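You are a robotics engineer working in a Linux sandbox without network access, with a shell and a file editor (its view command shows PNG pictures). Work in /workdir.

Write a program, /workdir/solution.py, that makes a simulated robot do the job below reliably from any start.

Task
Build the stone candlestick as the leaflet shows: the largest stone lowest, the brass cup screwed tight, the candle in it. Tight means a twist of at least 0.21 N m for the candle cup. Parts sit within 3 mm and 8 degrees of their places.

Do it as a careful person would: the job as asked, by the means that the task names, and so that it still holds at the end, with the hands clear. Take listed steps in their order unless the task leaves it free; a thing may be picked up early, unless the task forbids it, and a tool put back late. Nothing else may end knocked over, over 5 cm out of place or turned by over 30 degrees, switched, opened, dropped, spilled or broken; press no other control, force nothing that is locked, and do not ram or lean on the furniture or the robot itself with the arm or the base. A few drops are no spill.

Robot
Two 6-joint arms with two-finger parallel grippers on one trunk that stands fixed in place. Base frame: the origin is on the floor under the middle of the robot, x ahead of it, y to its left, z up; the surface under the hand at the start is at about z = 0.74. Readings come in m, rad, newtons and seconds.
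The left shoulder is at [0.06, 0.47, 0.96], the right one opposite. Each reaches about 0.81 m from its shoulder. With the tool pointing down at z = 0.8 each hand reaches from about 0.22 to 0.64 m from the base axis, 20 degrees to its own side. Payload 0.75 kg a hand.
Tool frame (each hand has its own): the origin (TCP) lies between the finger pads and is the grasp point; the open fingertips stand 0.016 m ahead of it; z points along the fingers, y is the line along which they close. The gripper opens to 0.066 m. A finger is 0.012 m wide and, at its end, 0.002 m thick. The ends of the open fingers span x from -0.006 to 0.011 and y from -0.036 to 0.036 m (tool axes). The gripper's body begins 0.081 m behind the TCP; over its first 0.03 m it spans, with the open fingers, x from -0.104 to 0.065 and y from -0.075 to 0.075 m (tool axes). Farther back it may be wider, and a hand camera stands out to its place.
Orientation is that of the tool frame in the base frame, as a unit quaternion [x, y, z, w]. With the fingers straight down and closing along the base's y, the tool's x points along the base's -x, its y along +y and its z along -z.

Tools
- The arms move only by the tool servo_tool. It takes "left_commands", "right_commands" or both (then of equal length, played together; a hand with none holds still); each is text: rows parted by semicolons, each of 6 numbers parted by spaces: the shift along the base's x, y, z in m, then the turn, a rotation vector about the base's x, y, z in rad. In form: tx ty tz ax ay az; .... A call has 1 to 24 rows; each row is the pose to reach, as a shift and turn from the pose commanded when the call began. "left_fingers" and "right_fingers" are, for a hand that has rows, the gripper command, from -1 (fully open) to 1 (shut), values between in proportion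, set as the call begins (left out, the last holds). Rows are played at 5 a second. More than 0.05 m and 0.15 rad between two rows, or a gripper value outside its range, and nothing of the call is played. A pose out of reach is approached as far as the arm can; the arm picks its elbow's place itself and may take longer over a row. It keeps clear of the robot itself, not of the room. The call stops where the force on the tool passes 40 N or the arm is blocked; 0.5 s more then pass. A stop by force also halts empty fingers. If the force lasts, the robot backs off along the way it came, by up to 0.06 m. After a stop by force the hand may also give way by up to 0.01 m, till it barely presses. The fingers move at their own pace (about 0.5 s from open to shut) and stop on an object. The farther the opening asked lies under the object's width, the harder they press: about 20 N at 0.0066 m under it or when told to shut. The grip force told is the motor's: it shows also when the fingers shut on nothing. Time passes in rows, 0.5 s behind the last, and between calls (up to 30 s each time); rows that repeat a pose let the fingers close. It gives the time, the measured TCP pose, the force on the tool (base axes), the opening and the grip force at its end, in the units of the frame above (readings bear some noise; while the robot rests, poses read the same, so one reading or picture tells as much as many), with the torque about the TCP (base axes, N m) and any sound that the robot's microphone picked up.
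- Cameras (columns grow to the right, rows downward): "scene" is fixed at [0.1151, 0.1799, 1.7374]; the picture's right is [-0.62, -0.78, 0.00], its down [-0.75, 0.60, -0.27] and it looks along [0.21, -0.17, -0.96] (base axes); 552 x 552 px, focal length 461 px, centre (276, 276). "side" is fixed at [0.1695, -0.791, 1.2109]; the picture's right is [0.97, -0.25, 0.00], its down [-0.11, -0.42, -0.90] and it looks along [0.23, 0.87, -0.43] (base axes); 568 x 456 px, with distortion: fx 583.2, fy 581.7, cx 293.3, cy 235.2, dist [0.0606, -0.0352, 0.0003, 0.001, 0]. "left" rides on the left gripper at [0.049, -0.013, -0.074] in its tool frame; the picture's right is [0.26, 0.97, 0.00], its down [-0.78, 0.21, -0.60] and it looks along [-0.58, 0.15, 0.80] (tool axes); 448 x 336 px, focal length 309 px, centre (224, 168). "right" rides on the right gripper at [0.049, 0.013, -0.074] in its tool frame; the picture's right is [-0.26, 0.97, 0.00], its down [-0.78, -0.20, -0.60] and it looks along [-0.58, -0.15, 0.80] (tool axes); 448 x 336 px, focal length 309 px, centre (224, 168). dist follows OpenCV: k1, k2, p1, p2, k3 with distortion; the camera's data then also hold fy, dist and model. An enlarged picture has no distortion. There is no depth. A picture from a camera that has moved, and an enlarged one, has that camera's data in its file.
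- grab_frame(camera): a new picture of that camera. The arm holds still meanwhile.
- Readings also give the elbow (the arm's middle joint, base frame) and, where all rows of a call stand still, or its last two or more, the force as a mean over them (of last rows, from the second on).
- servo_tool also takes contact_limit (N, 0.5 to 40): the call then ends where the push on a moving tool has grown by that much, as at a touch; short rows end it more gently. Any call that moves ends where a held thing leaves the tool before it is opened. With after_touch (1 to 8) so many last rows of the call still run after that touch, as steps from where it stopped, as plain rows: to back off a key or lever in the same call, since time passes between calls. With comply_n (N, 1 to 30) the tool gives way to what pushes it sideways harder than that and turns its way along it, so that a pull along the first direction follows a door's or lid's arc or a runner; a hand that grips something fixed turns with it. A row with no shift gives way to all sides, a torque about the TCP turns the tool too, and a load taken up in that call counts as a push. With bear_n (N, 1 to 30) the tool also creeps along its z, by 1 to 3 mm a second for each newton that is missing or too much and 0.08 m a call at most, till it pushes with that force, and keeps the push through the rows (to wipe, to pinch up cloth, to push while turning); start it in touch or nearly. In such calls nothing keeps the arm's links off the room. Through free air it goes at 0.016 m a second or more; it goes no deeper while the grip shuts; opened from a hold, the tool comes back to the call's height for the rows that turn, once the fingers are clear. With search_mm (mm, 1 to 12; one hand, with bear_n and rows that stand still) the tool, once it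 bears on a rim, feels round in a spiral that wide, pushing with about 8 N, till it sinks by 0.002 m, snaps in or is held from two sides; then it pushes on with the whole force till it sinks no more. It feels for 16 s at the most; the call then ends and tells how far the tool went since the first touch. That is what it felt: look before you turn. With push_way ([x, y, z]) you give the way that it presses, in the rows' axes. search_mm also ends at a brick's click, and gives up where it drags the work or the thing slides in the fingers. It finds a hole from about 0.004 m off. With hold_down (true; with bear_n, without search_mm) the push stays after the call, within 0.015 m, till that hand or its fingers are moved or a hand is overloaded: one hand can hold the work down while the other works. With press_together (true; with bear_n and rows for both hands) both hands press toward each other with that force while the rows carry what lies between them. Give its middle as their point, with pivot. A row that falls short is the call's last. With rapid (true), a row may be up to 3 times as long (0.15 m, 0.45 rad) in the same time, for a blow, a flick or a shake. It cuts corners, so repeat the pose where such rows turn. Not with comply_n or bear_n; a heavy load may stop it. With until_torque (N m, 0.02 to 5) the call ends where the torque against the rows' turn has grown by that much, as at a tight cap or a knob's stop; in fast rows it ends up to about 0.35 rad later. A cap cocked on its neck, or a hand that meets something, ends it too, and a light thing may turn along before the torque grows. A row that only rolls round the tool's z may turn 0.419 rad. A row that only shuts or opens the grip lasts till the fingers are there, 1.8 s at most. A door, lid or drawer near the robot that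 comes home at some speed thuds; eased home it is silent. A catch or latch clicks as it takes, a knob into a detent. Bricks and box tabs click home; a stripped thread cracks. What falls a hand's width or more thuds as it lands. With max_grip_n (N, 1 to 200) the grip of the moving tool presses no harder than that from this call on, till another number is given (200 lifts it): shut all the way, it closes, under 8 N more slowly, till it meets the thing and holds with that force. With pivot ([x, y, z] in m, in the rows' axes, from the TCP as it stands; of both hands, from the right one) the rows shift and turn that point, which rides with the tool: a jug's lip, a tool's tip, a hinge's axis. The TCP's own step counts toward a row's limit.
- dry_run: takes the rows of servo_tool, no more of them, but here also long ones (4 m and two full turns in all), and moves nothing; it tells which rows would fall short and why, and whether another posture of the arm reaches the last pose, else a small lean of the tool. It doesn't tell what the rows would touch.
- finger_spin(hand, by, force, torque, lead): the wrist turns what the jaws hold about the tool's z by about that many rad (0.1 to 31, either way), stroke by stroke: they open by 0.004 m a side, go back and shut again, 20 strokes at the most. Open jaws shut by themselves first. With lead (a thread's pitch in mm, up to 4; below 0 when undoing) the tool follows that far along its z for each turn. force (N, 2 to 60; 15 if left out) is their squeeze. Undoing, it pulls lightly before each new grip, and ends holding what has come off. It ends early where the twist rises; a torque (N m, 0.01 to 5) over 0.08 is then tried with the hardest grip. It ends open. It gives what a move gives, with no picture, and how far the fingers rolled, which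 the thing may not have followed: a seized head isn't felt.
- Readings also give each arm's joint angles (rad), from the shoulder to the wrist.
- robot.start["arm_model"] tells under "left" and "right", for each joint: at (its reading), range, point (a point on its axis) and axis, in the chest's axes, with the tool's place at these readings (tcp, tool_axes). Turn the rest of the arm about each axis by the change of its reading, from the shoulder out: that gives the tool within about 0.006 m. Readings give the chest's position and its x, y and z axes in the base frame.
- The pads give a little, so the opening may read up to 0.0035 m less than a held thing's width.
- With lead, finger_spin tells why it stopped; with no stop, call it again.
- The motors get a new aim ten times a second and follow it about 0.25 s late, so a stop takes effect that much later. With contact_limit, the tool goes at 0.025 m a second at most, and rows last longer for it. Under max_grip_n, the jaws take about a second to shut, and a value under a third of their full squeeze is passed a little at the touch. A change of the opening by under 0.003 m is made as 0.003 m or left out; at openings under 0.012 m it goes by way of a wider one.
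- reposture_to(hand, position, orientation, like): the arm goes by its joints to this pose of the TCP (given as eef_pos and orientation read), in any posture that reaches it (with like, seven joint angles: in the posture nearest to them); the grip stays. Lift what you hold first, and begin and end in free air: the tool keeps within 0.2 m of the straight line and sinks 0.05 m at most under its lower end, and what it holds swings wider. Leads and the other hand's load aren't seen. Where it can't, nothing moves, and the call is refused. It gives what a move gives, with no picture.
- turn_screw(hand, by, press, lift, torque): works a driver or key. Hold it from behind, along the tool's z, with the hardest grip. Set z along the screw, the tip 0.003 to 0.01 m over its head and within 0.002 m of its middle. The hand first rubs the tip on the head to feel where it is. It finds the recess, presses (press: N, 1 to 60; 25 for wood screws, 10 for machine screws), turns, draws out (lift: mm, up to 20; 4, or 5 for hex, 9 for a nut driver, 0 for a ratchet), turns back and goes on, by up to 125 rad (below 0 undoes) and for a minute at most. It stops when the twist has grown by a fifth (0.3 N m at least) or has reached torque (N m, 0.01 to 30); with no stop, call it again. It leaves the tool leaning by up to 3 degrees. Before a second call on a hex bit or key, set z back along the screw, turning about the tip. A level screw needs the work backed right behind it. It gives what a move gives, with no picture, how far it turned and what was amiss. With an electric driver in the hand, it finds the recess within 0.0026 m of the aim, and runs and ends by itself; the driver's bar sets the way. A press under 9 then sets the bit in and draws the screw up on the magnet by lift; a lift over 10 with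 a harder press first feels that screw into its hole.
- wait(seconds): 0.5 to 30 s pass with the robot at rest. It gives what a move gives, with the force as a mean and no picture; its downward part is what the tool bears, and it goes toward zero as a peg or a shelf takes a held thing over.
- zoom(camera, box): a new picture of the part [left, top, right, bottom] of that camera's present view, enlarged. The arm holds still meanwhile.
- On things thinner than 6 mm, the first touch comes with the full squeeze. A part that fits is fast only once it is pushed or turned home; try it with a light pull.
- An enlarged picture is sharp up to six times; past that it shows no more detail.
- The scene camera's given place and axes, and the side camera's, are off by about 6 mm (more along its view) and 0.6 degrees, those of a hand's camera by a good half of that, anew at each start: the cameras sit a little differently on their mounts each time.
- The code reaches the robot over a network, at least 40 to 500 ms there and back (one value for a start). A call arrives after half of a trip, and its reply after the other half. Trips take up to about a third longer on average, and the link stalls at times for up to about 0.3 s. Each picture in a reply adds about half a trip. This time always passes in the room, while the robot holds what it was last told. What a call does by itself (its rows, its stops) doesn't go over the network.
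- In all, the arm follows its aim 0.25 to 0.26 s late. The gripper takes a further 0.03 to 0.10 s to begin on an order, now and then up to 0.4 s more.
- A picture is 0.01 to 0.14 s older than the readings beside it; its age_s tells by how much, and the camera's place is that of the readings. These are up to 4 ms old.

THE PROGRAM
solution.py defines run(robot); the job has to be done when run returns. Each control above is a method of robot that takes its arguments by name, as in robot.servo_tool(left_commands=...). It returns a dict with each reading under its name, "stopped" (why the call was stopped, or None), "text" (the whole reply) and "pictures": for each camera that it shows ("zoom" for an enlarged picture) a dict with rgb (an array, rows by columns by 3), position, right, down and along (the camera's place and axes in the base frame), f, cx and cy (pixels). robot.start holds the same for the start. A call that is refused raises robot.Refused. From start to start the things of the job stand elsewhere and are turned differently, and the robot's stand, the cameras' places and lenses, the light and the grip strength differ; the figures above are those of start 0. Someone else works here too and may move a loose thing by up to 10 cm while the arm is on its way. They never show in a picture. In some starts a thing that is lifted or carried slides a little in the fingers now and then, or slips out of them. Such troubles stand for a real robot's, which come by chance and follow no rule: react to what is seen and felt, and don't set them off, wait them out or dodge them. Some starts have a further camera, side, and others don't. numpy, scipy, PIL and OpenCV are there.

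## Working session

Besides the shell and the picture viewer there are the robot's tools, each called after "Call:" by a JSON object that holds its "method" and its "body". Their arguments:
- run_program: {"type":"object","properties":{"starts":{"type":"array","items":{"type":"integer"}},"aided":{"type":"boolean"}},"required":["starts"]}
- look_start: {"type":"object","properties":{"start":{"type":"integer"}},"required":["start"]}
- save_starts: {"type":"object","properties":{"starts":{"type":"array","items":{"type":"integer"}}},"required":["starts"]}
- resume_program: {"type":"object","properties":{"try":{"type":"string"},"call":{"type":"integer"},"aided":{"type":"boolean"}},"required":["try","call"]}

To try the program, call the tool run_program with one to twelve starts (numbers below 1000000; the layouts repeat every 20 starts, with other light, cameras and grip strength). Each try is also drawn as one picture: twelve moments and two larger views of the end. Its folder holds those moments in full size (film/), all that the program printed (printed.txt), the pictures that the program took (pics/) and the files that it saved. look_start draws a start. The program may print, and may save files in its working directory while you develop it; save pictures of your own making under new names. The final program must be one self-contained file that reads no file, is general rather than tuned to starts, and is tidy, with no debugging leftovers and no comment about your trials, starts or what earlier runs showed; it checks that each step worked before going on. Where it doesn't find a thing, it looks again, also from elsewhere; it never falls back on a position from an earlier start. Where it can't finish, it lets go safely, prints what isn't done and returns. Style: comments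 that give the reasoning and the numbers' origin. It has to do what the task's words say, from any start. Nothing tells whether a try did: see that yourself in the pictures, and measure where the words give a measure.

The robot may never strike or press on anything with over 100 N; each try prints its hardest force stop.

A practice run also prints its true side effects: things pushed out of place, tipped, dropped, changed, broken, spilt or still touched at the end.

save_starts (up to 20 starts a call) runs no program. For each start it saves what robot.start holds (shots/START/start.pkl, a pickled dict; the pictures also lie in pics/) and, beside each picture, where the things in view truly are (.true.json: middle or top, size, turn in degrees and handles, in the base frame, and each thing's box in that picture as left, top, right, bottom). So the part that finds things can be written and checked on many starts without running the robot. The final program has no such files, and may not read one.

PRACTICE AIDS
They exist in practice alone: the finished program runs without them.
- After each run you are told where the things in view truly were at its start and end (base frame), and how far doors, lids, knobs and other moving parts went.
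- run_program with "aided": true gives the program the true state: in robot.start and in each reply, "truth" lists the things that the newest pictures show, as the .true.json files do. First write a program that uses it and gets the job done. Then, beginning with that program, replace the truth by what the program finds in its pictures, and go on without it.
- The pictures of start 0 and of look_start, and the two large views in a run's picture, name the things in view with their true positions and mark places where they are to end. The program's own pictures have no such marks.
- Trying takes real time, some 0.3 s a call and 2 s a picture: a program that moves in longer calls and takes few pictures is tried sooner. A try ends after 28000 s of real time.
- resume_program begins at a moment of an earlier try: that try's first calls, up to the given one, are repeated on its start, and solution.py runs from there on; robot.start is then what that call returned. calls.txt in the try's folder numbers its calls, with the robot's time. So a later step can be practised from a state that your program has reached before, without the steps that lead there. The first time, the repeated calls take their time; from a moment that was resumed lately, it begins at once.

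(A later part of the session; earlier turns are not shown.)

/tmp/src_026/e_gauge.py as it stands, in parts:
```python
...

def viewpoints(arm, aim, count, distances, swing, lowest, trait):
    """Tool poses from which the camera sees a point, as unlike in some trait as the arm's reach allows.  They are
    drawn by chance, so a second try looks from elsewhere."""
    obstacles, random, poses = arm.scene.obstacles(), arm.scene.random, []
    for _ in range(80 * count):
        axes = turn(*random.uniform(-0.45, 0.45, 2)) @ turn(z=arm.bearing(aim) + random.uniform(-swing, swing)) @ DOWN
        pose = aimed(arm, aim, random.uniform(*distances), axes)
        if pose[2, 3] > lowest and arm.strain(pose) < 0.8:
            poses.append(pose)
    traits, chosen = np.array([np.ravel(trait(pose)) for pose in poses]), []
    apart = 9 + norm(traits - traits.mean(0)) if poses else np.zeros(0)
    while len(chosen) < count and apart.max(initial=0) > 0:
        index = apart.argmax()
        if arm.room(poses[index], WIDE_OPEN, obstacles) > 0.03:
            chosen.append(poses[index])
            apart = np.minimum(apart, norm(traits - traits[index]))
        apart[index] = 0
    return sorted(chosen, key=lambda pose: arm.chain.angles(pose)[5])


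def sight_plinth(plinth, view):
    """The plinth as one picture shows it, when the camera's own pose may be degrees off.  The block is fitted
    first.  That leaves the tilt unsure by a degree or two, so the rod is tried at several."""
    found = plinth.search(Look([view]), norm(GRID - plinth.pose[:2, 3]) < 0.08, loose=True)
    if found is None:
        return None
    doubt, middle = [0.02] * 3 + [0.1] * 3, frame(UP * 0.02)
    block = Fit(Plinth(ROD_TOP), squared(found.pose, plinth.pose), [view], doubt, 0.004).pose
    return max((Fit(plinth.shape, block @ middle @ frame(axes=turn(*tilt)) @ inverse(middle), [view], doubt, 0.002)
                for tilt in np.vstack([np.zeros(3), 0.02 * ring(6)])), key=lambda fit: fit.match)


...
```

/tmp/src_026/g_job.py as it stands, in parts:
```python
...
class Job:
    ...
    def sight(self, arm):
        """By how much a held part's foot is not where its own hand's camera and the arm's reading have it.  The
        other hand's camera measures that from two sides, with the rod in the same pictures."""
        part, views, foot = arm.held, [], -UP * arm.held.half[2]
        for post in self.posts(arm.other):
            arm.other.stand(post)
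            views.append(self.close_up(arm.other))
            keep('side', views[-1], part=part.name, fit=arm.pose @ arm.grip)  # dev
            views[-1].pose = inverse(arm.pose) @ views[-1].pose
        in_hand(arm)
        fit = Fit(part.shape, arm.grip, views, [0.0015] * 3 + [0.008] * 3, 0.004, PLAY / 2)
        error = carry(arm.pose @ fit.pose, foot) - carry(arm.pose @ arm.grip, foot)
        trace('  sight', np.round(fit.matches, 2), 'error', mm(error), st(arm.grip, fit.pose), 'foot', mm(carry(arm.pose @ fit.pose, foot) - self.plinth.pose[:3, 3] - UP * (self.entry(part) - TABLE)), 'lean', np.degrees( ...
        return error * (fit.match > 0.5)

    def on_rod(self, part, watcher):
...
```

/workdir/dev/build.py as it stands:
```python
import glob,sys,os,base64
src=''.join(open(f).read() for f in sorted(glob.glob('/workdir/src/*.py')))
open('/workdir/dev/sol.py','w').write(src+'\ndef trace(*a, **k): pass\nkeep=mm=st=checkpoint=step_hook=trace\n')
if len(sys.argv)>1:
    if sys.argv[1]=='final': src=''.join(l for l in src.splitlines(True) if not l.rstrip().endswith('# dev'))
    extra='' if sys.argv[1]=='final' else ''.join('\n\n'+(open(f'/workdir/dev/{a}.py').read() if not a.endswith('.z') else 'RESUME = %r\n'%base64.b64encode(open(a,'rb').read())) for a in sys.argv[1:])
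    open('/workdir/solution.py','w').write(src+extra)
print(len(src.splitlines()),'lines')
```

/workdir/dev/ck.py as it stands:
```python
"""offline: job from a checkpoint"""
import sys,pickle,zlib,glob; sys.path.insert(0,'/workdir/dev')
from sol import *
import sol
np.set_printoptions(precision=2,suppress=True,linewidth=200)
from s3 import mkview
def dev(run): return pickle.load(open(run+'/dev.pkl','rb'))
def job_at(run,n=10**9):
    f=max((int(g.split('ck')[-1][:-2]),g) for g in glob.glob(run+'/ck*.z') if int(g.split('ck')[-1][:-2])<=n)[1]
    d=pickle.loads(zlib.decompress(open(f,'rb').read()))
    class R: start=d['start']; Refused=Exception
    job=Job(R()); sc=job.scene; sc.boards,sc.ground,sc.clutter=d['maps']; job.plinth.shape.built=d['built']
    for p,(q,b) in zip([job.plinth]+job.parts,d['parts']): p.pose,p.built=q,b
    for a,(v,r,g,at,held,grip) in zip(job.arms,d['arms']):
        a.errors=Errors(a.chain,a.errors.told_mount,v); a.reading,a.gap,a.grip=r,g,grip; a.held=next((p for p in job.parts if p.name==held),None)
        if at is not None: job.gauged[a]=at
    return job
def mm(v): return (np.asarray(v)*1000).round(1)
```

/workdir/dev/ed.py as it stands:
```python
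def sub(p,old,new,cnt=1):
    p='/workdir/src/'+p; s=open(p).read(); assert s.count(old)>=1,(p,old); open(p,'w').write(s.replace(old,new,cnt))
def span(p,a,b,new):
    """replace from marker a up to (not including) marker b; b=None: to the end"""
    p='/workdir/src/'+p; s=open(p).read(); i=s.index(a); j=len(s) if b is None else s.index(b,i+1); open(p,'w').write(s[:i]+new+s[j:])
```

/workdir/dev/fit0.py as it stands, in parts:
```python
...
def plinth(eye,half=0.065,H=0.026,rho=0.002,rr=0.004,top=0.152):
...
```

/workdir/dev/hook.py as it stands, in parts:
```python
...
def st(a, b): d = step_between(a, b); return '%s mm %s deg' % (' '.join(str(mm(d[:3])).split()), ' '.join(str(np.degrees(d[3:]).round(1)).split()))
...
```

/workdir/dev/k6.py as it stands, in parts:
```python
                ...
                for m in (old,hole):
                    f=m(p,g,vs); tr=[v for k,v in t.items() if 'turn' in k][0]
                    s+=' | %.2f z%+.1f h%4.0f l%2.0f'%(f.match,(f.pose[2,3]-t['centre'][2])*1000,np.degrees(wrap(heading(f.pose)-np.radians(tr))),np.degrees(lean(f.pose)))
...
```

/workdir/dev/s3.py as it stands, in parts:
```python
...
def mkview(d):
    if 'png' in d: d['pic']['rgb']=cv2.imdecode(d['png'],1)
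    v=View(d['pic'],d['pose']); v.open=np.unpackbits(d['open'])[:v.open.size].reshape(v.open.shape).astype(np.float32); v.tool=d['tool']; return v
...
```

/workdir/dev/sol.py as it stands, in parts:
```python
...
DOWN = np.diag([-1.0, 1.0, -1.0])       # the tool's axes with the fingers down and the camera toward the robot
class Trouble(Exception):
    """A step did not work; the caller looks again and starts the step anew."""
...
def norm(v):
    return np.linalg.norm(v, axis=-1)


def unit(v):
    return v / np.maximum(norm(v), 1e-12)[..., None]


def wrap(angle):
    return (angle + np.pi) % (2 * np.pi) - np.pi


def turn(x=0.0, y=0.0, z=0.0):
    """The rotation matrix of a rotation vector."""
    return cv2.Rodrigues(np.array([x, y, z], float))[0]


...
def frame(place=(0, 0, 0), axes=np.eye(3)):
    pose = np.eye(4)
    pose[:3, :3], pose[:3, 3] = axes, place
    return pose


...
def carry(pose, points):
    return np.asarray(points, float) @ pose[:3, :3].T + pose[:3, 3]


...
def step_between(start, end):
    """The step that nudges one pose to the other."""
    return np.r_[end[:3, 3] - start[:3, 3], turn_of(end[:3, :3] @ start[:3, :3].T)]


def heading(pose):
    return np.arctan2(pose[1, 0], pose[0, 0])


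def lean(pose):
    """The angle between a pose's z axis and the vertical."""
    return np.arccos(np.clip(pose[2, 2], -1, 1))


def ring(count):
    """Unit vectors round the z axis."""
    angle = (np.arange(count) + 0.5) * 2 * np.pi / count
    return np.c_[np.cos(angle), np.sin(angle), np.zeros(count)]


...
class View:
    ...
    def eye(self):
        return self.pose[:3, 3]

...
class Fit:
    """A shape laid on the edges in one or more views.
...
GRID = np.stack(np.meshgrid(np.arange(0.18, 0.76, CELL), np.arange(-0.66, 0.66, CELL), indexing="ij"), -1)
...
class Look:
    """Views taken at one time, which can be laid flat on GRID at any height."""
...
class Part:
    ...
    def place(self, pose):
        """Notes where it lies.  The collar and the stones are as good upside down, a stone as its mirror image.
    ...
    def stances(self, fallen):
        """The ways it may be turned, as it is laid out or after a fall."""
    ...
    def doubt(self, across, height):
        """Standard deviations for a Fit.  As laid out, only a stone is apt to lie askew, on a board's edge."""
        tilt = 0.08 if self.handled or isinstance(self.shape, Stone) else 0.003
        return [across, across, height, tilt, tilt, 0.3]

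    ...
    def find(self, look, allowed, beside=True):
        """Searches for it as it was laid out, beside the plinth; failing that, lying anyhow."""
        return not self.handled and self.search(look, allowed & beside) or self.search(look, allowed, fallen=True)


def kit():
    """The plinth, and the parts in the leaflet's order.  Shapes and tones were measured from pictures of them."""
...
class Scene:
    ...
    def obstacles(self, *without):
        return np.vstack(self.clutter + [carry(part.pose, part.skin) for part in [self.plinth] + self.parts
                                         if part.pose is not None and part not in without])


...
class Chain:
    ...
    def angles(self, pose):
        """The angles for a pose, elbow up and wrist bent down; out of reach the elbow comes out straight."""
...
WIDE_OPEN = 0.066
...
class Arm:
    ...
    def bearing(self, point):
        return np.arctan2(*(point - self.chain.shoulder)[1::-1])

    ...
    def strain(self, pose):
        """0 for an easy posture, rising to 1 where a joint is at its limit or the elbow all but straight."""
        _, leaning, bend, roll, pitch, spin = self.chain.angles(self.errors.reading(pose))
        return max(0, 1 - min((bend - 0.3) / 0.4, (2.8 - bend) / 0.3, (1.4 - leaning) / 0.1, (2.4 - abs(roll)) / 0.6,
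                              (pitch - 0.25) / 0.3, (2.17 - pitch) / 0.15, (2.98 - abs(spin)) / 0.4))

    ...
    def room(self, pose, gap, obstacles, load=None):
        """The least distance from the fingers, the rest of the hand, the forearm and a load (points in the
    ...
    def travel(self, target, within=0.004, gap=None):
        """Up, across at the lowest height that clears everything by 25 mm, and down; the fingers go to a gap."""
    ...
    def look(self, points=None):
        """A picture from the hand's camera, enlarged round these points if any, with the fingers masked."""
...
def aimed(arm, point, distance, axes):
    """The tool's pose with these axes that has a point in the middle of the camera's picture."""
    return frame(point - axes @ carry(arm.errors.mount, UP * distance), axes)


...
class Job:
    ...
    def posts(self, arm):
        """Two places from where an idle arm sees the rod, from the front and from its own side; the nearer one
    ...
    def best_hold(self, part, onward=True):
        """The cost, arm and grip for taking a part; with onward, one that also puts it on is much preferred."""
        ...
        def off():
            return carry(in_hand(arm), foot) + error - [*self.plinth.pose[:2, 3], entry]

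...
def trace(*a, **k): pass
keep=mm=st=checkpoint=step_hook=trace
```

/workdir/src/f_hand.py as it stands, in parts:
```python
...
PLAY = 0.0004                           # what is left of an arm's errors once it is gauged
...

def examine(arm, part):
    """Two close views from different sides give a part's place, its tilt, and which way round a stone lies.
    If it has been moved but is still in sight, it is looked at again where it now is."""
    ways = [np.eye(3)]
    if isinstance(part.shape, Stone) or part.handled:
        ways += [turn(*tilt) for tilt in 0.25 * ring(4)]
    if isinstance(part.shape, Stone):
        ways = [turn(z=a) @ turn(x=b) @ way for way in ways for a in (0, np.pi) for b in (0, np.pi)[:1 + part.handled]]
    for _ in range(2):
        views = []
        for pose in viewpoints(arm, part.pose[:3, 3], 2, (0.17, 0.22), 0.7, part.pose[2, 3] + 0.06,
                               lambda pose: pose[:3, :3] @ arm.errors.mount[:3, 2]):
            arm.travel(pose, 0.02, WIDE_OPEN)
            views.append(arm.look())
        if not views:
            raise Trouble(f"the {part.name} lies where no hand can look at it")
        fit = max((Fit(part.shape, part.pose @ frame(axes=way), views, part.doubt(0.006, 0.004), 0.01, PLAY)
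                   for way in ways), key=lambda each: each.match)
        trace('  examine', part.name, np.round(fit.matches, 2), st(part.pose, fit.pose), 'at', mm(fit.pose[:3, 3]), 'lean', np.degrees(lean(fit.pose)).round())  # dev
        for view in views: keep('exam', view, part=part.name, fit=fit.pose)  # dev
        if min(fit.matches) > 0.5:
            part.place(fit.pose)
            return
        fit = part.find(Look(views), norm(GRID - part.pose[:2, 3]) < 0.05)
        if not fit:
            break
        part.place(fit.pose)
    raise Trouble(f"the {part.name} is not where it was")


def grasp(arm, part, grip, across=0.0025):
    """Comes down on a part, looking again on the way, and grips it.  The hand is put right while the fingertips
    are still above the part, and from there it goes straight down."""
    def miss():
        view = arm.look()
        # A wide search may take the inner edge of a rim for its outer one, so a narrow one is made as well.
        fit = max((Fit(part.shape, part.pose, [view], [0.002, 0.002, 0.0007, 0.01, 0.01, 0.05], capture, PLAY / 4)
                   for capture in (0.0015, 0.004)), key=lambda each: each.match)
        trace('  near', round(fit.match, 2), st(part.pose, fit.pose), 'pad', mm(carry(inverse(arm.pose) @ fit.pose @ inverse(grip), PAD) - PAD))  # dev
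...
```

```bash
cd /workdir; python3 -c "
import pickle;D=pickle.load(open('runs/028_start23/dev.pkl','rb'));print([d['truth'] for d in D if d['tag']=='wide'][0])"; sed -i "s/tr=\[v for k,v in t.items() if 'turn' in k\]\[0\]/tr=t['yaw']/" dev/k6.py; time python3 dev/k6.py
```

```text
{'name': 'drilled stone', 'centre': [0.333, 0.039, 0.749], 'size': [0.056, 0.042, 0.019], 'yaw': 50.0, 'tilt': 0, 'foot_top_z': [0.74, 0.759]}
start23 t 0 g-166 zoom 2.7  | 0.54 z-3.0 h 173 l 6 | 0.60 z+0.8 h  51 l 6 | 0.78 z+1.4 h  -1 l 0 | 0.78 z+1.5 h  -1 l 0
start23 t 0 g-166 zoom 2.5  | 0.66 z-1.8 h   2 l 3 | 0.71 z+1.1 h  -3 l 1 | 0.78 z+2.1 h  -1 l 1 | 0.76 z+1.7 h  -1 l 1
start23 t 0 g-166 zoom 2.8  | 0.62 z+0.6 h  21 l 9 | 0.60 z+1.0 h-138 l 6 | 0.76 z+1.2 h  -0 l 0 | 0.77 z+1.1 h  -0 l 0
start32 t 0 g 160 zoom 3.0  | 0.67 z-1.5 h  -3 l 4 | 0.70 z+0.3 h   2 l 3 | 0.83 z+0.6 h  -0 l 0 | 0.83 z+0.7 h  -0 l 0
start32 t 0 g 160 zoom 3.4  | 0.64 z+0.8 h  -1 l 2 | 0.68 z+0.9 h   1 l 0 | 0.84 z+0.7 h   0 l 0 | 0.83 z+0.8 h   0 l 0
start32 t 0 g 160 zoom 2.8  | 0.59 z-1.2 h  -2 l 3 | 0.66 z+0.2 h   2 l 2 | 0.83 z+0.4 h  -0 l 0 | 0.83 z+0.3 h  -0 l 0
start33 t16 g  14 zoom 2.8  | 0.82 z-0.7 h  -2 l16 | 0.82 z-0.4 h  -3 l16 | 0.86 z-0.7 h  -1 l16 | 0.86 z-0.5 h  -1 l16
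start33 t16 g  14 zoom 2.7  | 0.86 z-0.9 h  -2 l16 | 0.85 z-0.6 h  -2 l16 | 0.88 z+0.2 h  -1 l16 | 0.88 z-0.1 h  -1 l16
start33 t16 g  14 zoom 3.5  | 0.82 z-1.3 h  -1 l16 | 0.66 z-0.6 h   4 l 9 | 0.84 z+0.3 h  -1 l16 | 0.84 z+0.3 h  -1 l16
start36 t 0 g-166 zoom 2.8  | 0.77 z-0.6 h   3 l 3 | 0.76 z-0.2 h   3 l 3 | 0.83 z+1.1 h  -1 l 1 | 0.82 z+0.6 h  -1 l 1
start36 t 0 g-166 zoom 2.6  | 0.81 z+0.1 h   0 l 1 | 0.81 z+0.4 h   1 l 0 | 0.86 z+1.1 h  -1 l 1 | 0.85 z+0.8 h  -1 l 1
start36 t 0 g-166 zoom 3.5  | 0.65 z+0.9 h 174 l 7 | 0.65 z-0.2 h   3 l 3 | 0.86 z+0.9 h  -1 l 0 | 0.86 z+0.8 h  -1 l 0
start39 t 0 g   6 zoom 3.8  | 0.62 z-1.0 h-166 l 2 | 0.76 z+0.7 h  -2 l 2 | 0.85 z+1.2 h  -1 l 0 | 0.84 z+1.0 h  -1 l 0
start39 t 0 g   6 zoom 3.7  | 0.61 z-1.2 h-177 l 2 | 0.72 z+0.7 h  -0 l 2 | 0.86 z+1.6 h  -1 l 0 | 0.85 z+1.4 h  -1 l 0
start39 t 0 g   6 zoom 3.5  | 0.62 z-1.0 h-163 l 3 | 0.74 z+0.8 h  -2 l 2 | 0.87 z+0.8 h  -1 l 0 | 0.86 z+0.9 h  -1 l 0
start43 t 0 g  -8 zoom 2.7  | 0.54 z-3.4 h 175 l 7 | 0.58 z+1.0 h  55 l 6 | 0.63 z+0.6 h  -1 l 1 | 0.72 z+1.4 h  -1 l 0
start43 t 0 g  -8 zoom 2.7  | 0.55 z+1.1 h   9 l15 | 0.56 z+1.2 h-179 l 6 | 0.73 z+2.5 h  -1 l 1 | 0.73 z+2.2 h  -1 l 1
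start43 t 0 g  -8 zoom 2.8  | 0.55 z+1.1 h  12 l10 | 0.56 z+0.9 h  22 l10 | 0.65 z+0.1 h  -1 l 1 | 0.73 z+1.0 h  -0 l 0
start56 t 0 g   9 zoom 2.7  | 0.62 z-1.4 h   4 l 3 | 0.60 z-0.8 h   5 l 3 | 0.80 z+0.3 h  -0 l 0 | 0.79 z-0.0 h  -0 l 0
start56 t 0 g   9 zoom 2.7  | 0.58 z-0.7 h  -0 l 1 | 0.69 z-0.1 h   2 l 0 | 0.76 z+0.5 h  -0 l 0 | 0.80 z+0.2 h  -0 l 0
start56 t 0 g   9 zoom 2.9  | 0.53 z-2.5 h-164 l 5 | 0.54 z-1.6 h   2 l 1 | 0.82 z-0.7 h  -0 l 0 | 0.78 z-1.1 h  -0 l 0
start59 t 0 g  -2 zoom 3.8  | 0.59 z-0.5 h -10 l 1 | 0.66 z+0.8 h  -3 l 1 | 0.83 z+1.4 h  -2 l 0 | 0.82 z+1.2 h  -2 l 0
start59 t 0 g  -2 zoom 3.8  | 0.69 z-0.1 h   0 l 4 | 0.67 z+0.8 h  -2 l 3 | 0.84 z+1.5 h  -1 l 0 | 0.83 z+1.5 h  -1 l 0
start59 t 0 g  -2 zoom 3.6  | 0.70 z-0.0 h   1 l 4 | 0.68 z+0.8 h  -2 l 2 | 0.85 z+1.5 h  -2 l 0 | 0.84 z+1.3 h  -2 l 0
real	0m30.569s
user	0m30.640s
sys	0m0.084s
```

```bash
cd /workdir; cat > dev/k7.py <<'E'
from ck import *
job=job_at('runs/026_start37',193); p=job.parts[0]; print(mm(p.pose[:3,3]), job.best_hold(p))
for arm in job.arms:
    ob=job.scene.obstacles(); r=np.random.default_rng(0); aim=p.pose[:3,3]
    for dist in ((.17,.22),(.22,.3)):
        n=[0,0,0,0]
        for _ in range(1000):
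            axes = turn(*r.uniform(-0.45, 0.45, 2)) @ turn(z=arm.bearing(aim) + r.uniform(-.7, .7)) @ DOWN
            pose = aimed(arm, aim, r.uniform(*dist), axes)
            a=pose[2,3]>aim[2]+.06; b=a and arm.strain(pose)<.8; c=b and arm.room(pose,WIDE_OPEN,ob)>.03; d=b and arm.room(pose,WIDE_OPEN,ob)>.015
            n=np.add(n,[a,b,c,d])
        print(arm.side,dist,n)
E
python3 dev/k7.py; python3 - <<'E'
import glob,pickle,collections
c=collections.Counter()
for f in glob.glob('/workdir/shots/*/start.pkl'):
    s=pickle.load(open(f,'rb'))
    for k,p in s['pictures'].items(): c[k,'dist' in p,p['rgb'].shape]+=1
print(c)
E
```

```text
[ 314.9 -148.6  751.8] (np.float64(2.194225697046493), <sol.Arm object at 0x7f7d0999fb60>, array([[ 0.83, -0.  , -0.56,  0.01],
       [-0.  , -1.  ,  0.  , -0.  ],
       [-0.56,  0.  , -0.83,  0.  ],
       [ 0.  ,  0.  ,  0.  ,  1.  ]]))
left (0.17, 0.22) [733 201   1  27]
left (0.22, 0.3) [978 478  61 172]
right (0.17, 0.22) [731 721 314 455]
right (0.22, 0.3) [983 930 522 650]
Counter({('scene', False, (552, 552, 3)): 20, ('right', False, (336, 448, 3)): 20, ('left', False, (336, 448, 3)): 20, ('side', True, (456, 568, 3)): 20})
```

```bash
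cd /workdir; cat > /tmp/e.py <<'E'
import sys; sys.path.insert(0,'dev')
from ed import *
span('e_gauge.py','def viewpoints(','def sight_plinth','''def viewpoints(arm, aim, count, distances, swing, lowest, trait):
    """Tool poses from which the camera sees a point, as unlike in some trait as the arm's reach allows; where it
    is cramped, from further off.  They are drawn by chance, so a second try looks from elsewhere."""
    obstacles, random, chosen = arm.scene.obstacles(), arm.scene.random, []
    for stretch in (1, 1.25, 1.5, 1.8):
        poses = []
        for _ in range(80 * count):
            yaw = arm.bearing(aim) + random.uniform(-swing, swing)
            axes = turn(*random.uniform(-0.45, 0.45, 2)) @ turn(z=yaw) @ DOWN
            pose = aimed(arm, aim, stretch * random.uniform(*distances), axes)
            if pose[2, 3] > lowest and arm.strain(pose) < 0.8 and arm.room(pose, WIDE_OPEN, obstacles) > 0.03:
                poses.append(pose)
        chosen += poses
        if len(chosen) >= 4 * count:
            break
''')
E
sed -n 1,30p dev/ed.py
```

```text
def sub(p,old,new,cnt=1):
    p='/workdir/src/'+p; s=open(p).read(); assert s.count(old)>=1,(p,old); open(p,'w').write(s.replace(old,new,cnt))
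def span(p,a,b,new):
    """replace from marker a up to (not including) marker b; b=None: to the end"""
    p='/workdir/src/'+p; s=open(p).read(); i=s.index(a); j=len(s) if b is None else s.index(b,i+1); open(p,'w').write(s[:i]+new+s[j:])
```

```bash
cd /workdir; cat > /tmp/e.py <<'E'
import sys; sys.path.insert(0,'dev')
from ed import *
sub('e_gauge.py','''        apart[index] = 0
''','''        apart[index] = 0
    if len(chosen) < count and distances[1] < 0.45:     # where it is cramped, from further off
        chosen = max(chosen, viewpoints(arm, aim, count, np.multiply(distances, 1.2), swing, lowest, trait), key=len)
''')
span('f_hand.py','def examine(','def grasp(','''def examine(arm, part):
    """Two close views from different sides give a part's place, its tilt, and which way round a stone lies.  They
    are enlarged, which tells a sharp outline from the soft edge of its shadow even where the colours are alike.
    If the part has been moved but is still in sight, it is looked at again where it now is."""
    ways = [np.eye(3)]
    if isinstance(part.shape, Stone) or part.handled:
        ways += [turn(*tilt) for tilt in 0.25 * ring(4)]
    if isinstance(part.shape, Stone):
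        ways = [stance @ way for way in ways for stance in part.stances(False)[::2] + part.stances(True)[::2]]
    for _ in range(2):
        views = []
        for pose in viewpoints(arm, part.pose[:3, 3], 2, (0.17, 0.22), 0.7, part.pose[2, 3] + 0.06,
                               lambda pose: pose[:3, :3] @ arm.errors.mount[:3, 2]):
            arm.travel(pose, 0.02, WIDE_OPEN)
            views.append(arm.look(carry(part.pose, part.skin + 0.008 * unit(part.skin))))
        if not views:
            raise Trouble(f"the {part.name} lies where no hand can look at it")
        fit = max((Fit(part.shape, part.pose @ frame(axes=way), views, part.doubt(0.006, 0.004), 0.01, PLAY)
                   for way in ways), key=lambda each: each.match)
        trace('  examine', part.name, np.round(fit.matches, 2), st(part.pose, fit.pose), 'at', mm(fit.pose[:3, 3]), 'lean', np.degrees(lean(fit.pose)).round())  # dev
        for view in views: keep('exam', view, part=part.name, fit=fit.pose)  # dev
        if min(fit.matches) > 0.55:
            part.place(fit.pose)
            return
        fit = part.find(Look([arm.look()]), norm(GRID - part.pose[:2, 3]) < 0.05)
        if not fit:
            break
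        part.place(fit.pose)
    raise Trouble(f"the {part.name} is not where it was")


''')
sub('g_job.py','''        return error * (fit.match > 0.5)
''','''        if fit.match < 0.65 and isinstance(part.shape, Stone):      # held as it is thought to be, one has about 0.9
            raise Trouble(f"the {part.name} does not sit in the fingers as it seems to")
        return error * (fit.match > 0.5)
''')
E
python3 /tmp/e.py; python3 dev/build.py hook; cat > dev/k8.py <<'E'
"""offline: new examine on run 028 zoomed pairs, with wrong guesses"""
from ck import *
import time
K={p.name:p for p in kit()[1]}; rng=np.random.default_rng(0)
for run in sorted(glob.glob('runs/028_*')):
    D=dev(run)
    for i in range(len(D)):
        if D[i]['tag']=='wide' and i+3<len(D) and sum(d['tag']=='wide' for d in D[:i])%2==0:
            d=D[i]; p=K[d['part']]; t=d['truth']; s=''; vs=[mkview(D[i+1]),mkview(D[i+3])]
            ways=[np.eye(3)]+[turn(*x) for x in .25*ring(4)]; ways=[st_@w for w in ways for st_ in p.stances(False)[::2]+p.stances(True)[::2]]
            for rep in range(2):
                g=frame(d['fit'][:3,3]+np.r_[rng.normal(0,.003,2),0]*rep,turn(z=rng.uniform(0,7)*rep)@d['fit'][:3,:3]); t0=time.time()
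                fs=sorted((Fit(p.shape,g@frame(axes=w),vs,p.doubt(.006,.004),.01,PLAY) for w in ways),key=lambda f:-f.match); f=fs[0]
                other=max([x.match for x in fs if norm(step_between(x.pose,f.pose)[3:])>1])
                s+=' | %.2f (min %.2f, other %.2f) z%+.1f h%4.0f l%3.0f %.1fs'%(f.match,min(f.matches),other,(f.pose[2,3]-t['centre'][2])*1000,np.degrees(wrap(heading(f.pose)-np.radians(t['yaw']))),np.degrees(lean(f.pose)),time.time()-t0)
            print(run[-7:],p.name[:5],'t%2.0f'%(t.get('tilt') or 0),s,flush=True)
E
python3 dev/k8.py
```

```text
1927 lines
start23 tan s t 0  | 0.78 (min 0.68, other 0.56) z+1.4 h  -1 l  0 2.0s | 0.78 (min 0.68, other 0.57) z+1.4 h  -1 l  0 1.9s
start23 tan s t 0  | 0.78 (min 0.68, other 0.53) z+2.1 h  -1 l  1 2.0s | 0.78 (min 0.67, other 0.52) z+2.2 h  -1 l  1 1.9s
start23 tan s t 0  | 0.77 (min 0.76, other 0.59) z+1.2 h  -0 l  0 1.9s | 0.77 (min 0.77, other 0.57) z+1.2 h  -0 l  0 2.0s
start23 white t16  | 0.81 (min 0.80, other 0.53) z-0.0 h   1 l 16 1.8s | 0.80 (min 0.80, other 0.51) z-0.0 h   1 l 16 1.8s
start32 tan s t 0  | 0.83 (min 0.82, other 0.57) z+0.6 h  -0 l  0 2.1s | 0.83 (min 0.81, other 0.57) z+0.7 h  -0 l  0 2.1s
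start32 tan s t 0  | 0.84 (min 0.83, other 0.54) z+0.7 h   0 l  0 2.2s | 0.84 (min 0.82, other 0.54) z+0.7 h  -0 l  0 2.0s
start32 tan s t 0  | 0.84 (min 0.82, other 0.59) z+0.3 h  -0 l  0 2.1s | 0.83 (min 0.82, other 0.57) z+0.3 h  -0 l  0 2.3s
start32 white t 0  | 0.84 (min 0.82, other 0.54) z+0.1 h   1 l  0 1.9s | 0.84 (min 0.82, other 0.59) z+0.1 h   1 l  0 1.8s
start33 tan s t16  | 0.86 (min 0.81, other 0.46) z-0.7 h  -1 l 16 1.8s | 0.86 (min 0.81, other 0.49) z-0.7 h  -1 l 16 1.8s
start33 tan s t16  | 0.88 (min 0.84, other 0.54) z+0.2 h  -1 l 16 1.9s | 0.88 (min 0.85, other 0.54) z+0.1 h  -1 l 16 1.9s
start33 tan s t16  | 0.85 (min 0.80, other 0.58) z+0.3 h  -1 l 16 1.9s | 0.84 (min 0.79, other 0.58) z+0.3 h  -1 l 16 1.9s
start33 white t 0  | 0.85 (min 0.85, other 0.55) z-0.5 h   0 l  1 1.7s | 0.85 (min 0.85, other 0.54) z-0.5 h   0 l  1 1.7s
start36 tan s t 0  | 0.84 (min 0.79, other 0.54) z+1.0 h  -1 l  1 2.0s | 0.84 (min 0.79, other 0.55) z+1.0 h  -1 l  1 2.1s
start36 tan s t 0  | 0.86 (min 0.79, other 0.52) z+1.1 h  -1 l  1 1.9s | 0.86 (min 0.79, other 0.51) z+1.1 h  -1 l  1 2.0s
start36 tan s t 0  | 0.86 (min 0.86, other 0.50) z+0.9 h  -1 l  0 2.0s | 0.86 (min 0.86, other 0.50) z+0.9 h  -1 l  0 2.0s
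start36 white t 0  | 0.86 (min 0.85, other 0.51) z-1.8 h   0 l  0 1.8s | 0.86 (min 0.85, other 0.52) z-1.8 h   0 l  0 1.6s
start39 tan s t 0  | 0.85 (min 0.82, other 0.54) z+1.2 h  -1 l  0 2.0s | 0.85 (min 0.82, other 0.54) z+1.2 h  -1 l  0 1.9s
start39 tan s t 0  | 0.86 (min 0.82, other 0.54) z+1.6 h  -1 l  0 2.0s | 0.86 (min 0.82, other 0.54) z+1.6 h  -1 l  0 2.0s
start39 tan s t 0  | 0.87 (min 0.84, other 0.55) z+0.8 h  -1 l  0 2.0s | 0.86 (min 0.84, other 0.56) z+0.9 h  -1 l  0 2.0s
start39 white t 0  | 0.86 (min 0.86, other 0.58) z-0.7 h   0 l  0 1.6s | 0.87 (min 0.87, other 0.58) z-0.6 h   0 l  0 1.6s
start43 tan s t 0  | 0.64 (min 0.48, other 0.57) z+0.6 h  -1 l  1 1.9s | 0.62 (min 0.43, other 0.57) z+1.6 h  -0 l  0 1.9s
start43 tan s t 0  | 0.73 (min 0.67, other 0.52) z+2.5 h  -1 l  1 1.9s | 0.73 (min 0.68, other 0.54) z+2.5 h  -1 l  1 1.8s
start43 tan s t 0  | 0.65 (min 0.54, other 0.51) z+0.1 h  -1 l  1 1.8s | 0.65 (min 0.54, other 0.51) z+0.2 h  -1 l  1 1.8s
start43 white t16  | 0.80 (min 0.80, other 0.55) z-1.0 h   0 l 16 1.6s | 0.80 (min 0.80, other 0.56) z-1.0 h   0 l 16 1.7s
start56 tan s t 0  | 0.80 (min 0.68, other 0.52) z+0.3 h  -0 l  0 1.8s | 0.80 (min 0.68, other 0.52) z+0.4 h  -0 l  0 1.8s
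start56 tan s t 0  | 0.76 (min 0.59, other 0.50) z+0.5 h  -0 l  0 1.8s | 0.81 (min 0.70, other 0.48) z+0.7 h  -0 l  0 1.8s
start56 tan s t 0  | 0.82 (min 0.73, other 0.48) z-0.7 h  -0 l  0 1.8s | 0.82 (min 0.74, other 0.49) z-0.7 h  -0 l  0 1.8s
start56 white t 0  | 0.87 (min 0.84, other 0.51) z-1.4 h   0 l  0 1.7s | 0.87 (min 0.84, other 0.51) z-1.4 h   0 l  0 1.7s
start59 tan s t 0  | 0.83 (min 0.76, other 0.55) z+1.4 h  -2 l  0 2.1s | 0.84 (min 0.77, other 0.54) z+1.4 h  -2 l  0 1.9s
start59 tan s t 0  | 0.84 (min 0.81, other 0.51) z+1.5 h  -1 l  0 1.9s | 0.84 (min 0.81, other 0.51) z+1.6 h  -1 l  0 1.9s
start59 tan s t 0  | 0.85 (min 0.82, other 0.50) z+1.5 h  -2 l  0 2.1s | 0.85 (min 0.82, other 0.52) z+1.5 h  -2 l  0 2.1s
start59 white t 0  | 0.85 (min 0.82, other 0.56) z+0.1 h  -1 l  0 1.6s | 0.85 (min 0.82, other 0.55) z+0.1 h  -1 l  0 1.6s
```

```bash
cd /workdir; python3 - <<'E'
import sys; sys.path.insert(0,'dev')
from ed import *
sub('f_hand.py',"if min(fit.matches) > 0.55:","if fit.match > 0.58 and min(fit.matches) > 0.4:")
E
grep -H TROUBLE runs/019_*/trace.txt runs/025_*/trace.txt runs/026_*/trace.txt | grep -E "not where|moved|slipped" | sed 's/runs.//; s/.trace.txt//' | cut -c1-120; grep -H "examine.*\[0\.[0-4]" runs/02[56]_*/trace.txt | cut -c1-120
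```

```text
019_start1:531 TROUBLE the drip dish slipped out of the fingers
019_start10:783 TROUBLE the plinth is not where it was
019_start2:185 TROUBLE the grey stone is not where it was
019_start3:189 TROUBLE the grey stone slipped out of the fingers
019_start3:225 TROUBLE the grey stone slipped out of the fingers
019_start7:33 TROUBLE the plinth was moved while the arm was gauged
019_start7:202 TROUBLE the grey stone is not where it was
019_start7:487 TROUBLE the tan stone slipped out of the fingers
019_start9:525 TROUBLE the cup is not where it was
025_start0:297 TROUBLE the red stone slipped out of the fingers
025_start1:51 TROUBLE the grey stone slipped out of the fingers
025_start10:78 TROUBLE the tan stone is not where it was
025_start10:286 TROUBLE the red stone slipped out of the fingers
025_start11:103 TROUBLE the plinth was moved while the arm was gauged
025_start14:310 TROUBLE the black stone is not where it was
025_start2:162 TROUBLE the plinth was moved while the arm was gauged
025_start3:49 TROUBLE the tan stone is not where it was
025_start7:231 TROUBLE the white stone slipped out of the fingers
026_start26:34 TROUBLE the plinth was moved while the arm was gauged 
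026_start28:323 TROUBLE the black stone is not where it was 
026_start32:570 TROUBLE the cup is not where it was 
026_start32:590 TROUBLE the cup is not where it was 
026_start32:752 TROUBLE the cup is not where it was 
026_start35:161 TROUBLE the grey stone slipped out of the fingers 
026_start35:288 TROUBLE the red stone is not where it was 
026_start37:53 TROUBLE the red stone slipped out of the fingers 
026_start39:177 TROUBLE the grey stone is not where it was 
026_start39:263 TROUBLE the white stone slipped out of the fingers 
runs/025_start0/trace.txt:41   examine grey stone [0.85 0.92] [1.4 -0.4 -0.2] mm [0.1 -0. -0.5] deg at [313.4 -96.2 751.
runs/025_start0/trace.txt:171   examine grey stone [0.88 0.95] [-1.6 0.8 -1.6] mm [0.1 -0.1 -3.6] deg at [527.3 -364.5 7
runs/025_start0/trace.txt:341   examine red stone [0.91 0.87] [1.3 0.1 -1.5] mm [0.2 0.3 2.1] deg at [572.7 106. 748.8] 
runs/025_start0/trace.txt:361   examine red stone [0.92 0.89] [1.7 0.2 -1.3] mm [0.3 0. 2.4] deg at [573.1 106.1 749. ] 
runs/025_start0/trace.txt:382   examine red stone [0.91 0.91] [1.6 0.1 -1.3] mm [0.1 0. 2.2] deg at [573. 106. 749.] lea
runs/025_start0/trace.txt:403   examine red stone [0.91 0.89] [1.5 0.3 -1.3] mm [0.2 0.1 2.2] deg at [572.9 106.2 749. ]
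runs/025_start0/trace.txt:426   examine red stone [0.92 0.88] [1.7 0.2 -1.5] mm [0.3 -0.1 1.9] deg at [573.1 106.1 748.9
runs/025_start1/trace.txt:386   examine black stone [0.97 0.98] [-2.5 1.3 -0.9] mm [0.1 -0.1 0.5] deg at [487.8 349.3 75
runs/025_start1/trace.txt:544   examine cup [0.96 0.58] [-2.6 -1.4 -1.9] mm [0.1 0.1 0.1] deg at [420.7 -237.3 763.1] le
runs/025_start10/trace.txt:41   examine grey stone [0.92 0.95] [0.1 -1.1 5.6] mm [4. 14.9 2.7] deg at [421. 45.4 757.4] 
runs/025_start10/trace.txt:78   examine tan stone [0.13 0.22] [7.1 6.6 19.2] mm [-10.6 -2. -28.8] deg at [294. -64. 765.
runs/025_start10/trace.txt:164   examine grey stone [0.91 0.84] [0.4 -0.8 0.5] mm [0.2 5. 2.5] deg at [480.1 194.7 752.3
runs/025_start10/trace.txt:274   examine red stone [0.98 0.97] [1.5 0.4 -1. ] mm [0.3 -0.1 -0.1] deg at [284.9 -143.9 74
runs/025_start10/trace.txt:313   examine red stone [0.98 0.97] [1.1 0.7 -0.8] mm [0.1 -0.1 -0.1] deg at [284.1 -151.9 74
runs/025_start10/trace.txt:408   examine black stone [0.95 0.96] [-1.3 -1.8 -0.9] mm [0.1 0.6 -0.6] deg at [318.7 157.8 
runs/025_start11/trace.txt:323   examine tan stone [0.76 0.84] [0.3 0.1 -2.1] mm [-0. -1.6 0.3] deg at [488.1 221.1 747.
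runs/025_start11/trace.txt:419   examine collar [0.86 0.9 ] [-0.7 0. -0.4] mm [0.1 -0.1 0.2] deg at [309.6 -291.3 760.6]
runs/025_start11/trace.txt:471   examine drip dish [0.69 0.81] [-1.4 0. 0.2] mm [0.2 -0.1 0.6] deg at [394.2 -295.9 760.
runs/025_start11/trace.txt:517   examine cup [0.9 0.88] [-0.9 0.3 -1.1] mm [0.1 -0.1 0.1] deg at [354.8 -355.3 763.9] le
runs/025_start14/trace.txt:114   examine grey stone [0.86 0.94] [-0.9 2.8 -0.2] mm [0.1 0.1 1.7] deg at [504.9 159.6 759
runs/025_start14/trace.txt:258   examine tan stone [0.9 0.93] [-4.5 4.4 -1. ] mm [0.2 0. 0.5] deg at [308.3 310.3 756.4]
runs/025_start14/trace.txt:303   examine black stone [0.09 0.16] [-25.2 -7.1 33.3] mm [21.8 -6.4 -158.5] deg at [439.2 2
runs/025_start14/trace.txt:310   examine black stone [0.13 0.53] [4.5 11.8 -8.3] mm [4.6 12.1 46.1] deg at [410.9 199.1 
runs/025_start14/trace.txt:383   examine collar [0.92 0.94] [-0.3 -0.8 -0.8] mm [0.1 -0.1 0. ] deg at [413.7 -241.5 760.
runs/025_start14/trace.txt:428   examine drip dish [0.74 0.78] [-0.1 -1.3 -0.9] mm [0.1 0.1 0.9] deg at [498.6 -240.5 75
runs/025_start18/trace.txt:381   examine drip dish [0.7 0.74] [0.2 1.3 -1.2] mm [0. -0. 0.] deg at [467.4 -265.6 759.3] 
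runs/025_start19/trace.txt:41   examine grey stone [0.83 0.89] [-0.5 -0.8 -0.3] mm [0.2 0.1 -0.1] deg at [322.5 -95.7 75
runs/025_start19/trace.txt:70   examine red stone [0.94 0.96] [-0.1 -0.1 -1.3] mm [0.2 -0. 0.3] deg at [344.8 7.8 749. ]
runs/025_start2/trace.txt:40   examine red stone [0.97 0.96] [3.5 -0.1 -0.5] mm [0.3 0.1 0.8] deg at [322.3 20.1 749.8] 
runs/025_start2/trace.txt:324   examine red stone [0.98 0.98] [1.4 0.4 -0.7] mm [0.1 0.3 -0. ] deg at [523.5 -354.6 749.
runs/025_start2/trace.txt:475   examine collar [0.97 0.95] [0.4 1.4 -0. ] mm [0.1 -0. 0. ] deg at [397.1 -160.4 761. ] l
runs/025_start2/trace.txt:570   examine cup [0.94 0.94] [-0.9 -1. -0.8] mm [0.1 -0.1 0.3] deg at [391. -253.3 764.2] lea
runs/025_start3/trace.txt:42   examine tan stone [0.48 0.61] [-0.8 -1.7 0.2] mm [-0.2 14.5 -152.5] deg at [343.5 36.3 74
runs/025_start3/trace.txt:101   examine tan stone [0.49 0.77] [1.3 0.2 0. ] mm [3.3 -8. 171.9] deg at [345. 35.4 749.2] 
runs/025_start3/trace.txt:109   examine tan stone [0.68 0.52] [-6.5 -1.1 7.6] mm [0.3 -5. 175.6] deg at [344.2 36.3 747.
runs/025_start3/trace.txt:530   examine drip dish [0.74 0.78] [1. -1.3 -0.1] mm [0.1 -0.1 0.8] deg at [480.9 -232.5 760.
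runs/025_start4/trace.txt:168   examine white stone [0.95 0.94] [6.2 5.9 -1.5] mm [0.1 0. -0.9] deg at [426.1 309.7 757.
runs/025_start4/trace.txt:222   examine red stone [0.98 0.97] [-3.3 -6.2 -1. ] mm [0.4 0.2 -4.4] deg at [343.9 -174.4 74
runs/025_start4/trace.txt:367   examine collar [0.93 0.94] [0.4 -3.7 -0.7] mm [0. -0. -0.] deg at [367.2 -276.2 760.3] l
runs/025_start4/trace.txt:410   examine drip dish [0.97 0.77] [1.5 -3.8 -0.6] mm [0.1 -0.1 -0.1] deg at [452.3 -275.5 75
runs/025_start4/trace.txt:452   examine cup [0.93 0.94] [1.1 -4.7 -1.1] mm [0.1 0. 0.2] deg at [373.4 -366.1 763.9] lean
runs/025_start5/trace.txt:82   examine tan stone [0.61 0.69] [0.2 0.6 0. ] mm [12.2 1.5 4. ] deg at [283.8 -7.8 747.3] l
runs/025_start5/trace.txt:90   examine tan stone [0.71 0.73] [0.2 -2.8 -0.3] mm [-6.3 -3.2 -5.1] deg at [284. -10.6 747.
runs/025_start5/trace.txt:247   examine white stone [0.92 0.95] [-4.6 -3.9 -1.9] mm [0.1 0.5 0.1] deg at [311.1 432.9 75
runs/025_start5/trace.txt:295   examine red stone [0.94 0.97] [-3. -2. -1.4] mm [0.1 -0.2 -0.4] deg at [333.6 212. 756.9
runs/025_start5/trace.txt:410   examine black stone [0.95 0.97] [-3.4 1.7 -1.5] mm [0.1 0.1 0.3] deg at [379.5 284.1 755
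runs/025_start5/trace.txt:457   examine collar [0.88 0.87] [-0.7 0.4 -0.5] mm [0.1 -0.1 -0.1] deg at [320.5 -176. 760.5]
runs/025_start5/trace.txt:500   examine drip dish [0.84 0.7 ] [-1.6 -0.1 0.4] mm [0.1 -0.2 0.5] deg at [404.1 -189.8 760
runs/025_start5/trace.txt:544   examine cup [0.86 0.88] [-1.6 -0.3 -0.3] mm [0.2 -0.1 0.3] deg at [357.3 -247.4 764.7] l
runs/025_start7/trace.txt:252   examine white stone [0.87 0.88] [0.4 -0.5 -1.2] mm [-0. 0.5 0.1] deg at [474.6 39.4 749.
runs/026_start20/trace.txt:43   examine grey stone [0.96 0.93] [-1.6 -1. -0.2] mm [0.1 0.1 0.3] deg at [343.6 -84.5 751.
runs/026_start20/trace.txt:150   examine grey stone [0.96 0.92] [2.2 -2.6 -1.1] mm [0.1 -0.5 -1.7] deg at [567.4 -332.8 
runs/026_start20/trace.txt:196   examine white stone [0.91 0.95] [0.3 2.5 -1. ] mm [-0.1 0.1 0.1] deg at [479.1 346.2 75
runs/026_start20/trace.txt:294   examine red stone [0.96 0.97] [0.4 0.2 -0.4] mm [0.1 0.1 0.4] deg at [439.9 134.8 757.5
runs/026_start20/trace.txt:341   examine tan stone [0.24 0.16] [-17.8 18.9 0.6] mm [-18.4 23.9 43.2] deg at [329.6 325.1
runs/026_start20/trace.txt:347   examine tan stone [0.85 0.96] [0.7 -0.1 -0.4] mm [0.1 0.4 -0.5] deg at [309.2 346.7 756
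runs/026_start20/trace.txt:411   examine black stone [0.18 0.22] [-19.6 10.9 3.5] mm [47.7 -48. 160. ] deg at [459.1 234
runs/026_start20/trace.txt:472   examine collar [0.94 0.93] [0.1 -2.3 -0.6] mm [0.1 -0.1 0.1] deg at [366.1 -283. 760.4]
runs/026_start20/trace.txt:519   examine drip dish [0.75 0.78] [0.5 -1.8 -0.4] mm [0.1 0. -0.1] deg at [450.9 -282.4 760
runs/026_start20/trace.txt:584   examine cup [0.89 0.93] [0.3 -2.5 -1. ] mm [-0. -0. 0.] deg at [388.4 -336.6 764. ] lea
runs/026_start23/trace.txt:395   examine collar [0.87 0.9 ] [-0.5 0.8 -0.3] mm [0.1 -0.1 0.2] deg at [377.5 -219.5 760.7
runs/026_start23/trace.txt:446   examine drip dish [0.71 0.8 ] [-1.3 0.5 -0.4] mm [0.1 -0.1 0.1] deg at [462. -228.1 760
runs/026_start23/trace.txt:491   examine cup [0.92 0.93] [-1.6 -0.6 -0.9] mm [0.1 -0.1 -1.1] deg at [366.4 -272.1 764.1]
runs/026_start26/trace.txt:68   examine red stone [0.98 0.96] [0.4 -0.8 -0.5] mm [-0.1 -0.2 -0.1] deg at [376.9 -67.2 74
runs/026_start26/trace.txt:319   examine tan stone [0.9 0.87] [1.3 -1.6 -0.7] mm [0.2 -0.1 -1.3] deg at [290.7 215.6 756
runs/026_start26/trace.txt:416   examine collar [0.91 0.92] [0.3 0.5 -0.5] mm [0. -0.1 -0.1] deg at [388.8 -280.9 760.5]
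runs/026_start26/trace.txt:464   examine drip dish [0.72 0.76] [-0.3 0.5 -0.6] mm [0.1 0. 0.4] deg at [473.1 -288.8 759.
runs/026_start27/trace.txt:277   examine tan stone [0.91 0.96] [-1.7 2.4 -0.5] mm [0.1 0.2 -0.8] deg at [394. 346.2 756.
runs/026_start27/trace.txt:324   examine black stone [0.99 0.99] [-2.4 3. -0.3] mm [0.4 0.2 -0.2] deg at [463. 393. 756.
runs/026_start28/trace.txt:223   examine red stone [0.93 0.98] [0.1 0.9 -1.2] mm [-0. 0.1 0. ] deg at [513.5 116. 757.1]
runs/026_start28/trace.txt:319   examine black stone [0.98 0.99] [-0.4 0.8 -1. ] mm [0.1 0.3 0.3] deg at [409.5 180.9 75
runs/026_start28/trace.txt:387   examine collar [0.88 0.9 ] [-2.4 -0.8 -0.5] mm [0.1 -0.1 0.1] deg at [365.4 -291.5 760.
runs/026_start28/trace.txt:437   examine drip dish [0.7 0.68] [-2.4 -0.4 -1.1] mm [0.1 0.1 0.1] deg at [450.4 -294.9 759
runs/026_start28/trace.txt:488   examine cup [0.91 0.92] [-3.4 -1.2 -1.2] mm [0.2 0.1 -0.4] deg at [353.5 -370.2 763.8] 
runs/026_start29/trace.txt:206   examine grey stone [0.88 0.88] [0.4 5.3 0.1] mm [0.4 0. -0.8] deg at [552.9 274.7 751.9
runs/026_start29/trace.txt:252   examine white stone [0.92 0.94] [-3. 5.8 -0.2] mm [0.2 0.4 -0.6] deg at [471.2 424.1 75
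runs/026_start29/trace.txt:396   examine black stone [0.97 0.98] [-4.5 4.7 -0.3] mm [0.2 0. 0.6] deg at [421.5 345.6 756
runs/026_start29/trace.txt:446   examine collar [0.89 0.9 ] [0.3 -1.6 -0.7] mm [0. -0.1 0. ] deg at [377.4 -151.3 760.3]
runs/026_start29/trace.txt:728   examine candle [0.9 0.89] [1.2 -5.3 -1.4] mm [0.1 0.1 -0.2] deg at [469.9 -239.9 796.6]
runs/026_start32/trace.txt:417   examine drip dish [0.84 0.71] [0.8 -2.4 -0.8] mm [0.1 -0.2 -0.1] deg at [476.4 -277.9 7
runs/026_start33/trace.txt:219   examine red stone [0.94 0.96] [-0.2 -2.3 -1.8] mm [0.1 0.2 0. ] deg at [340.3 261.6 756
runs/026_start33/trace.txt:400   examine collar [0.9 0.91] [-1. 0. -0.5] mm [0.1 -0.1 -0. ] deg at [397.5 -225.3 760.5] 
runs/026_start35/trace.txt:141   examine grey stone [0.69 0.93] [1.2 2.7 -0.9] mm [0.3 -1.2 1. ] deg at [499.4 138.8 750
runs/026_start35/trace.txt:520   examine drip dish [0.72 0.81] [0.4 -1.5 -0.6] mm [0.1 0. 0.5] deg at [383.3 -264.2 759.
runs/026_start35/trace.txt:566   examine cup [0.93 0.94] [-0.6 -2.1 -1.3] mm [0.1 -0. -0. ] deg at [299.7 -350.4 763.7] 
runs/026_start35/trace.txt:721   examine candle [0.89 0.88] [0.6 -2.7 -1.4] mm [0.1 0.1 0.3] deg at [389.8 -349.6 796.6]
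runs/026_start36/trace.txt:161   examine white stone [0.94 0.97] [2.7 -0.2 -1.8] mm [0.1 -0.1 -0.1] deg at [394.7 398.3 
runs/026_start36/trace.txt:343   examine black stone [0.98 0.99] [2.2 0.6 -1.2] mm [0.1 0.1 -0.9] deg at [420.4 287.4 75
runs/026_start36/trace.txt:394   examine collar [0.86 0.88] [-1.7 -1.6 -0.6] mm [0.1 -0.1 0.1] deg at [363.4 -209. 760.4
runs/026_start36/trace.txt:442   examine drip dish [0.85 0.7 ] [-0.8 -1.6 -0.8] mm [0.2 -0.2 1.4] deg at [448.4 -202. 75
runs/026_start39/trace.txt:39   examine grey stone [0.91 0.93] [1.5 -0.1 -0.6] mm [0.3 0.1 -0.6] deg at [315.8 -102.4 75
runs/026_start39/trace.txt:177   examine grey stone [0.16 0.17] [-9.2 -7.9 2.6] mm [9.4 11.8 -133.6] deg at [513.4 -357.
runs/026_start39/trace.txt:283   examine white stone [0.94 0.96] [-2.8 -3.8 -1.7] mm [0.1 -0.1 1. ] deg at [362.1 337.5 
runs/026_start39/trace.txt:670   examine collar [0.89 0.94] [-1.3 0.3 -0.2] mm [0.1 -0.1 -0.1] deg at [339.5 -273.2 760.
```

```bash
cd /workdir; sed -n 262,274p runs/026_start33/calls.txt | cut -c1-330; awk '$1>=256 && $1<=292' runs/026_start33/trace.txt | cut -c1-160
```

```text
262 469.0 s servo_tool
263 469.1 s grab_frame
264 471.2 s servo_tool
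265 474.8 s servo_tool
266 475.7 s servo_tool
267 478.2 s servo_tool
268 479.1 s servo_tool
269 479.9 s servo_tool
270 480.7 s servo_tool
271 481.5 s servo_tool
272 482.8 s servo_tool
273 485.2 s servo_tool
274 489.1 s servo_tool
257   watch 0.96 [0.3 0.8 -0. ] mm [0. -0. 0.] deg
257   on rod red stone 0.81 0.81 [-0.1 0.6 -0.2] mm [0.5 -0.3 -0.4] deg
257       truth [-2. 1. 824.] tilt 0
257 == tan stone
263   examine tan stone [0.7 0.92] [-1. -1.2 2.8] mm [15.7 -0. 6.2] deg at [358.8 118.5 752.1] lean 16.0
271 TROUBLE the right hand did not get where it was sent 
280 survey [381.7 -43.4] missing []
290   examine tan stone [0.71 0.65] [3.4 3. -0.1] mm [18.8 1.5 -8.1] deg at [362.3 120.2 749.3] lean 19.0
290  take tan stone right cost 2.26 slant 9.0
```

```bash
cd /workdir; python3 dev/build.py hook; cat > dev/k9.py <<'E'
from ck import *
job=job_at('runs/026_start33',257); p=job.parts[3]; print(mm(p.pose[:3,3]), job.best_hold(p)[1].side, mm(job.plinth.pose[:3,3]))
for a in job.arms:
    print(a.side,'at',mm(a.pose[:3,3]),[ (mm(q[:3,3]),round(a.strain(q),2),round(float(norm(q[:2,3]-p.pose[:2,3])),2)) for q in job.posts(a)])
D=dev('runs/026_start33')
for i in (68,69): print(mm(D[i]['tool'][:3,3]), job.right.chain.angles(D[i]['tool']))
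for q in job.posts(job.right): print(job.right.chain.angles(q))
E
python3 dev/k9.py; ls runs/026_start33/film | head -20
```

```text
1927 lines
[359.8 119.7 749.3] left [381.6 -43.3 740. ]
left at [379.1 -43.6 916. ] [(array([111.2,  76. , 995.2]), 0, 0.25), (array([409.6, 251. , 995.2]), 0, 0.14)]
right at [ 115.8 -160.8  988.5] [(array([ 116.5, -159.2,  988. ]), 0, 0.37), (array([ 408. , -331.4,  988. ]), 0, 0.45)]
[297.2  77.5 853.9] [1.07 1.02 0.83 0.33 1.08 1.11]
[369.7 208.3 817.8] [1.08 1.54 0.   0.27 2.08 2.61]
[ 1.63 -0.07  1.97 -0.45  1.04  1.22]
[ 0.15  0.29  1.56  0.46  1.37 -1.81]
00_0s.png
01_60s.png
02_109s.png
03_178s.png
04_283s.png
05_392s.png
06_607s.png
07_791s.png
08_984s.png
09_1211s.png
10_1418s.png
11_1672s.png
```

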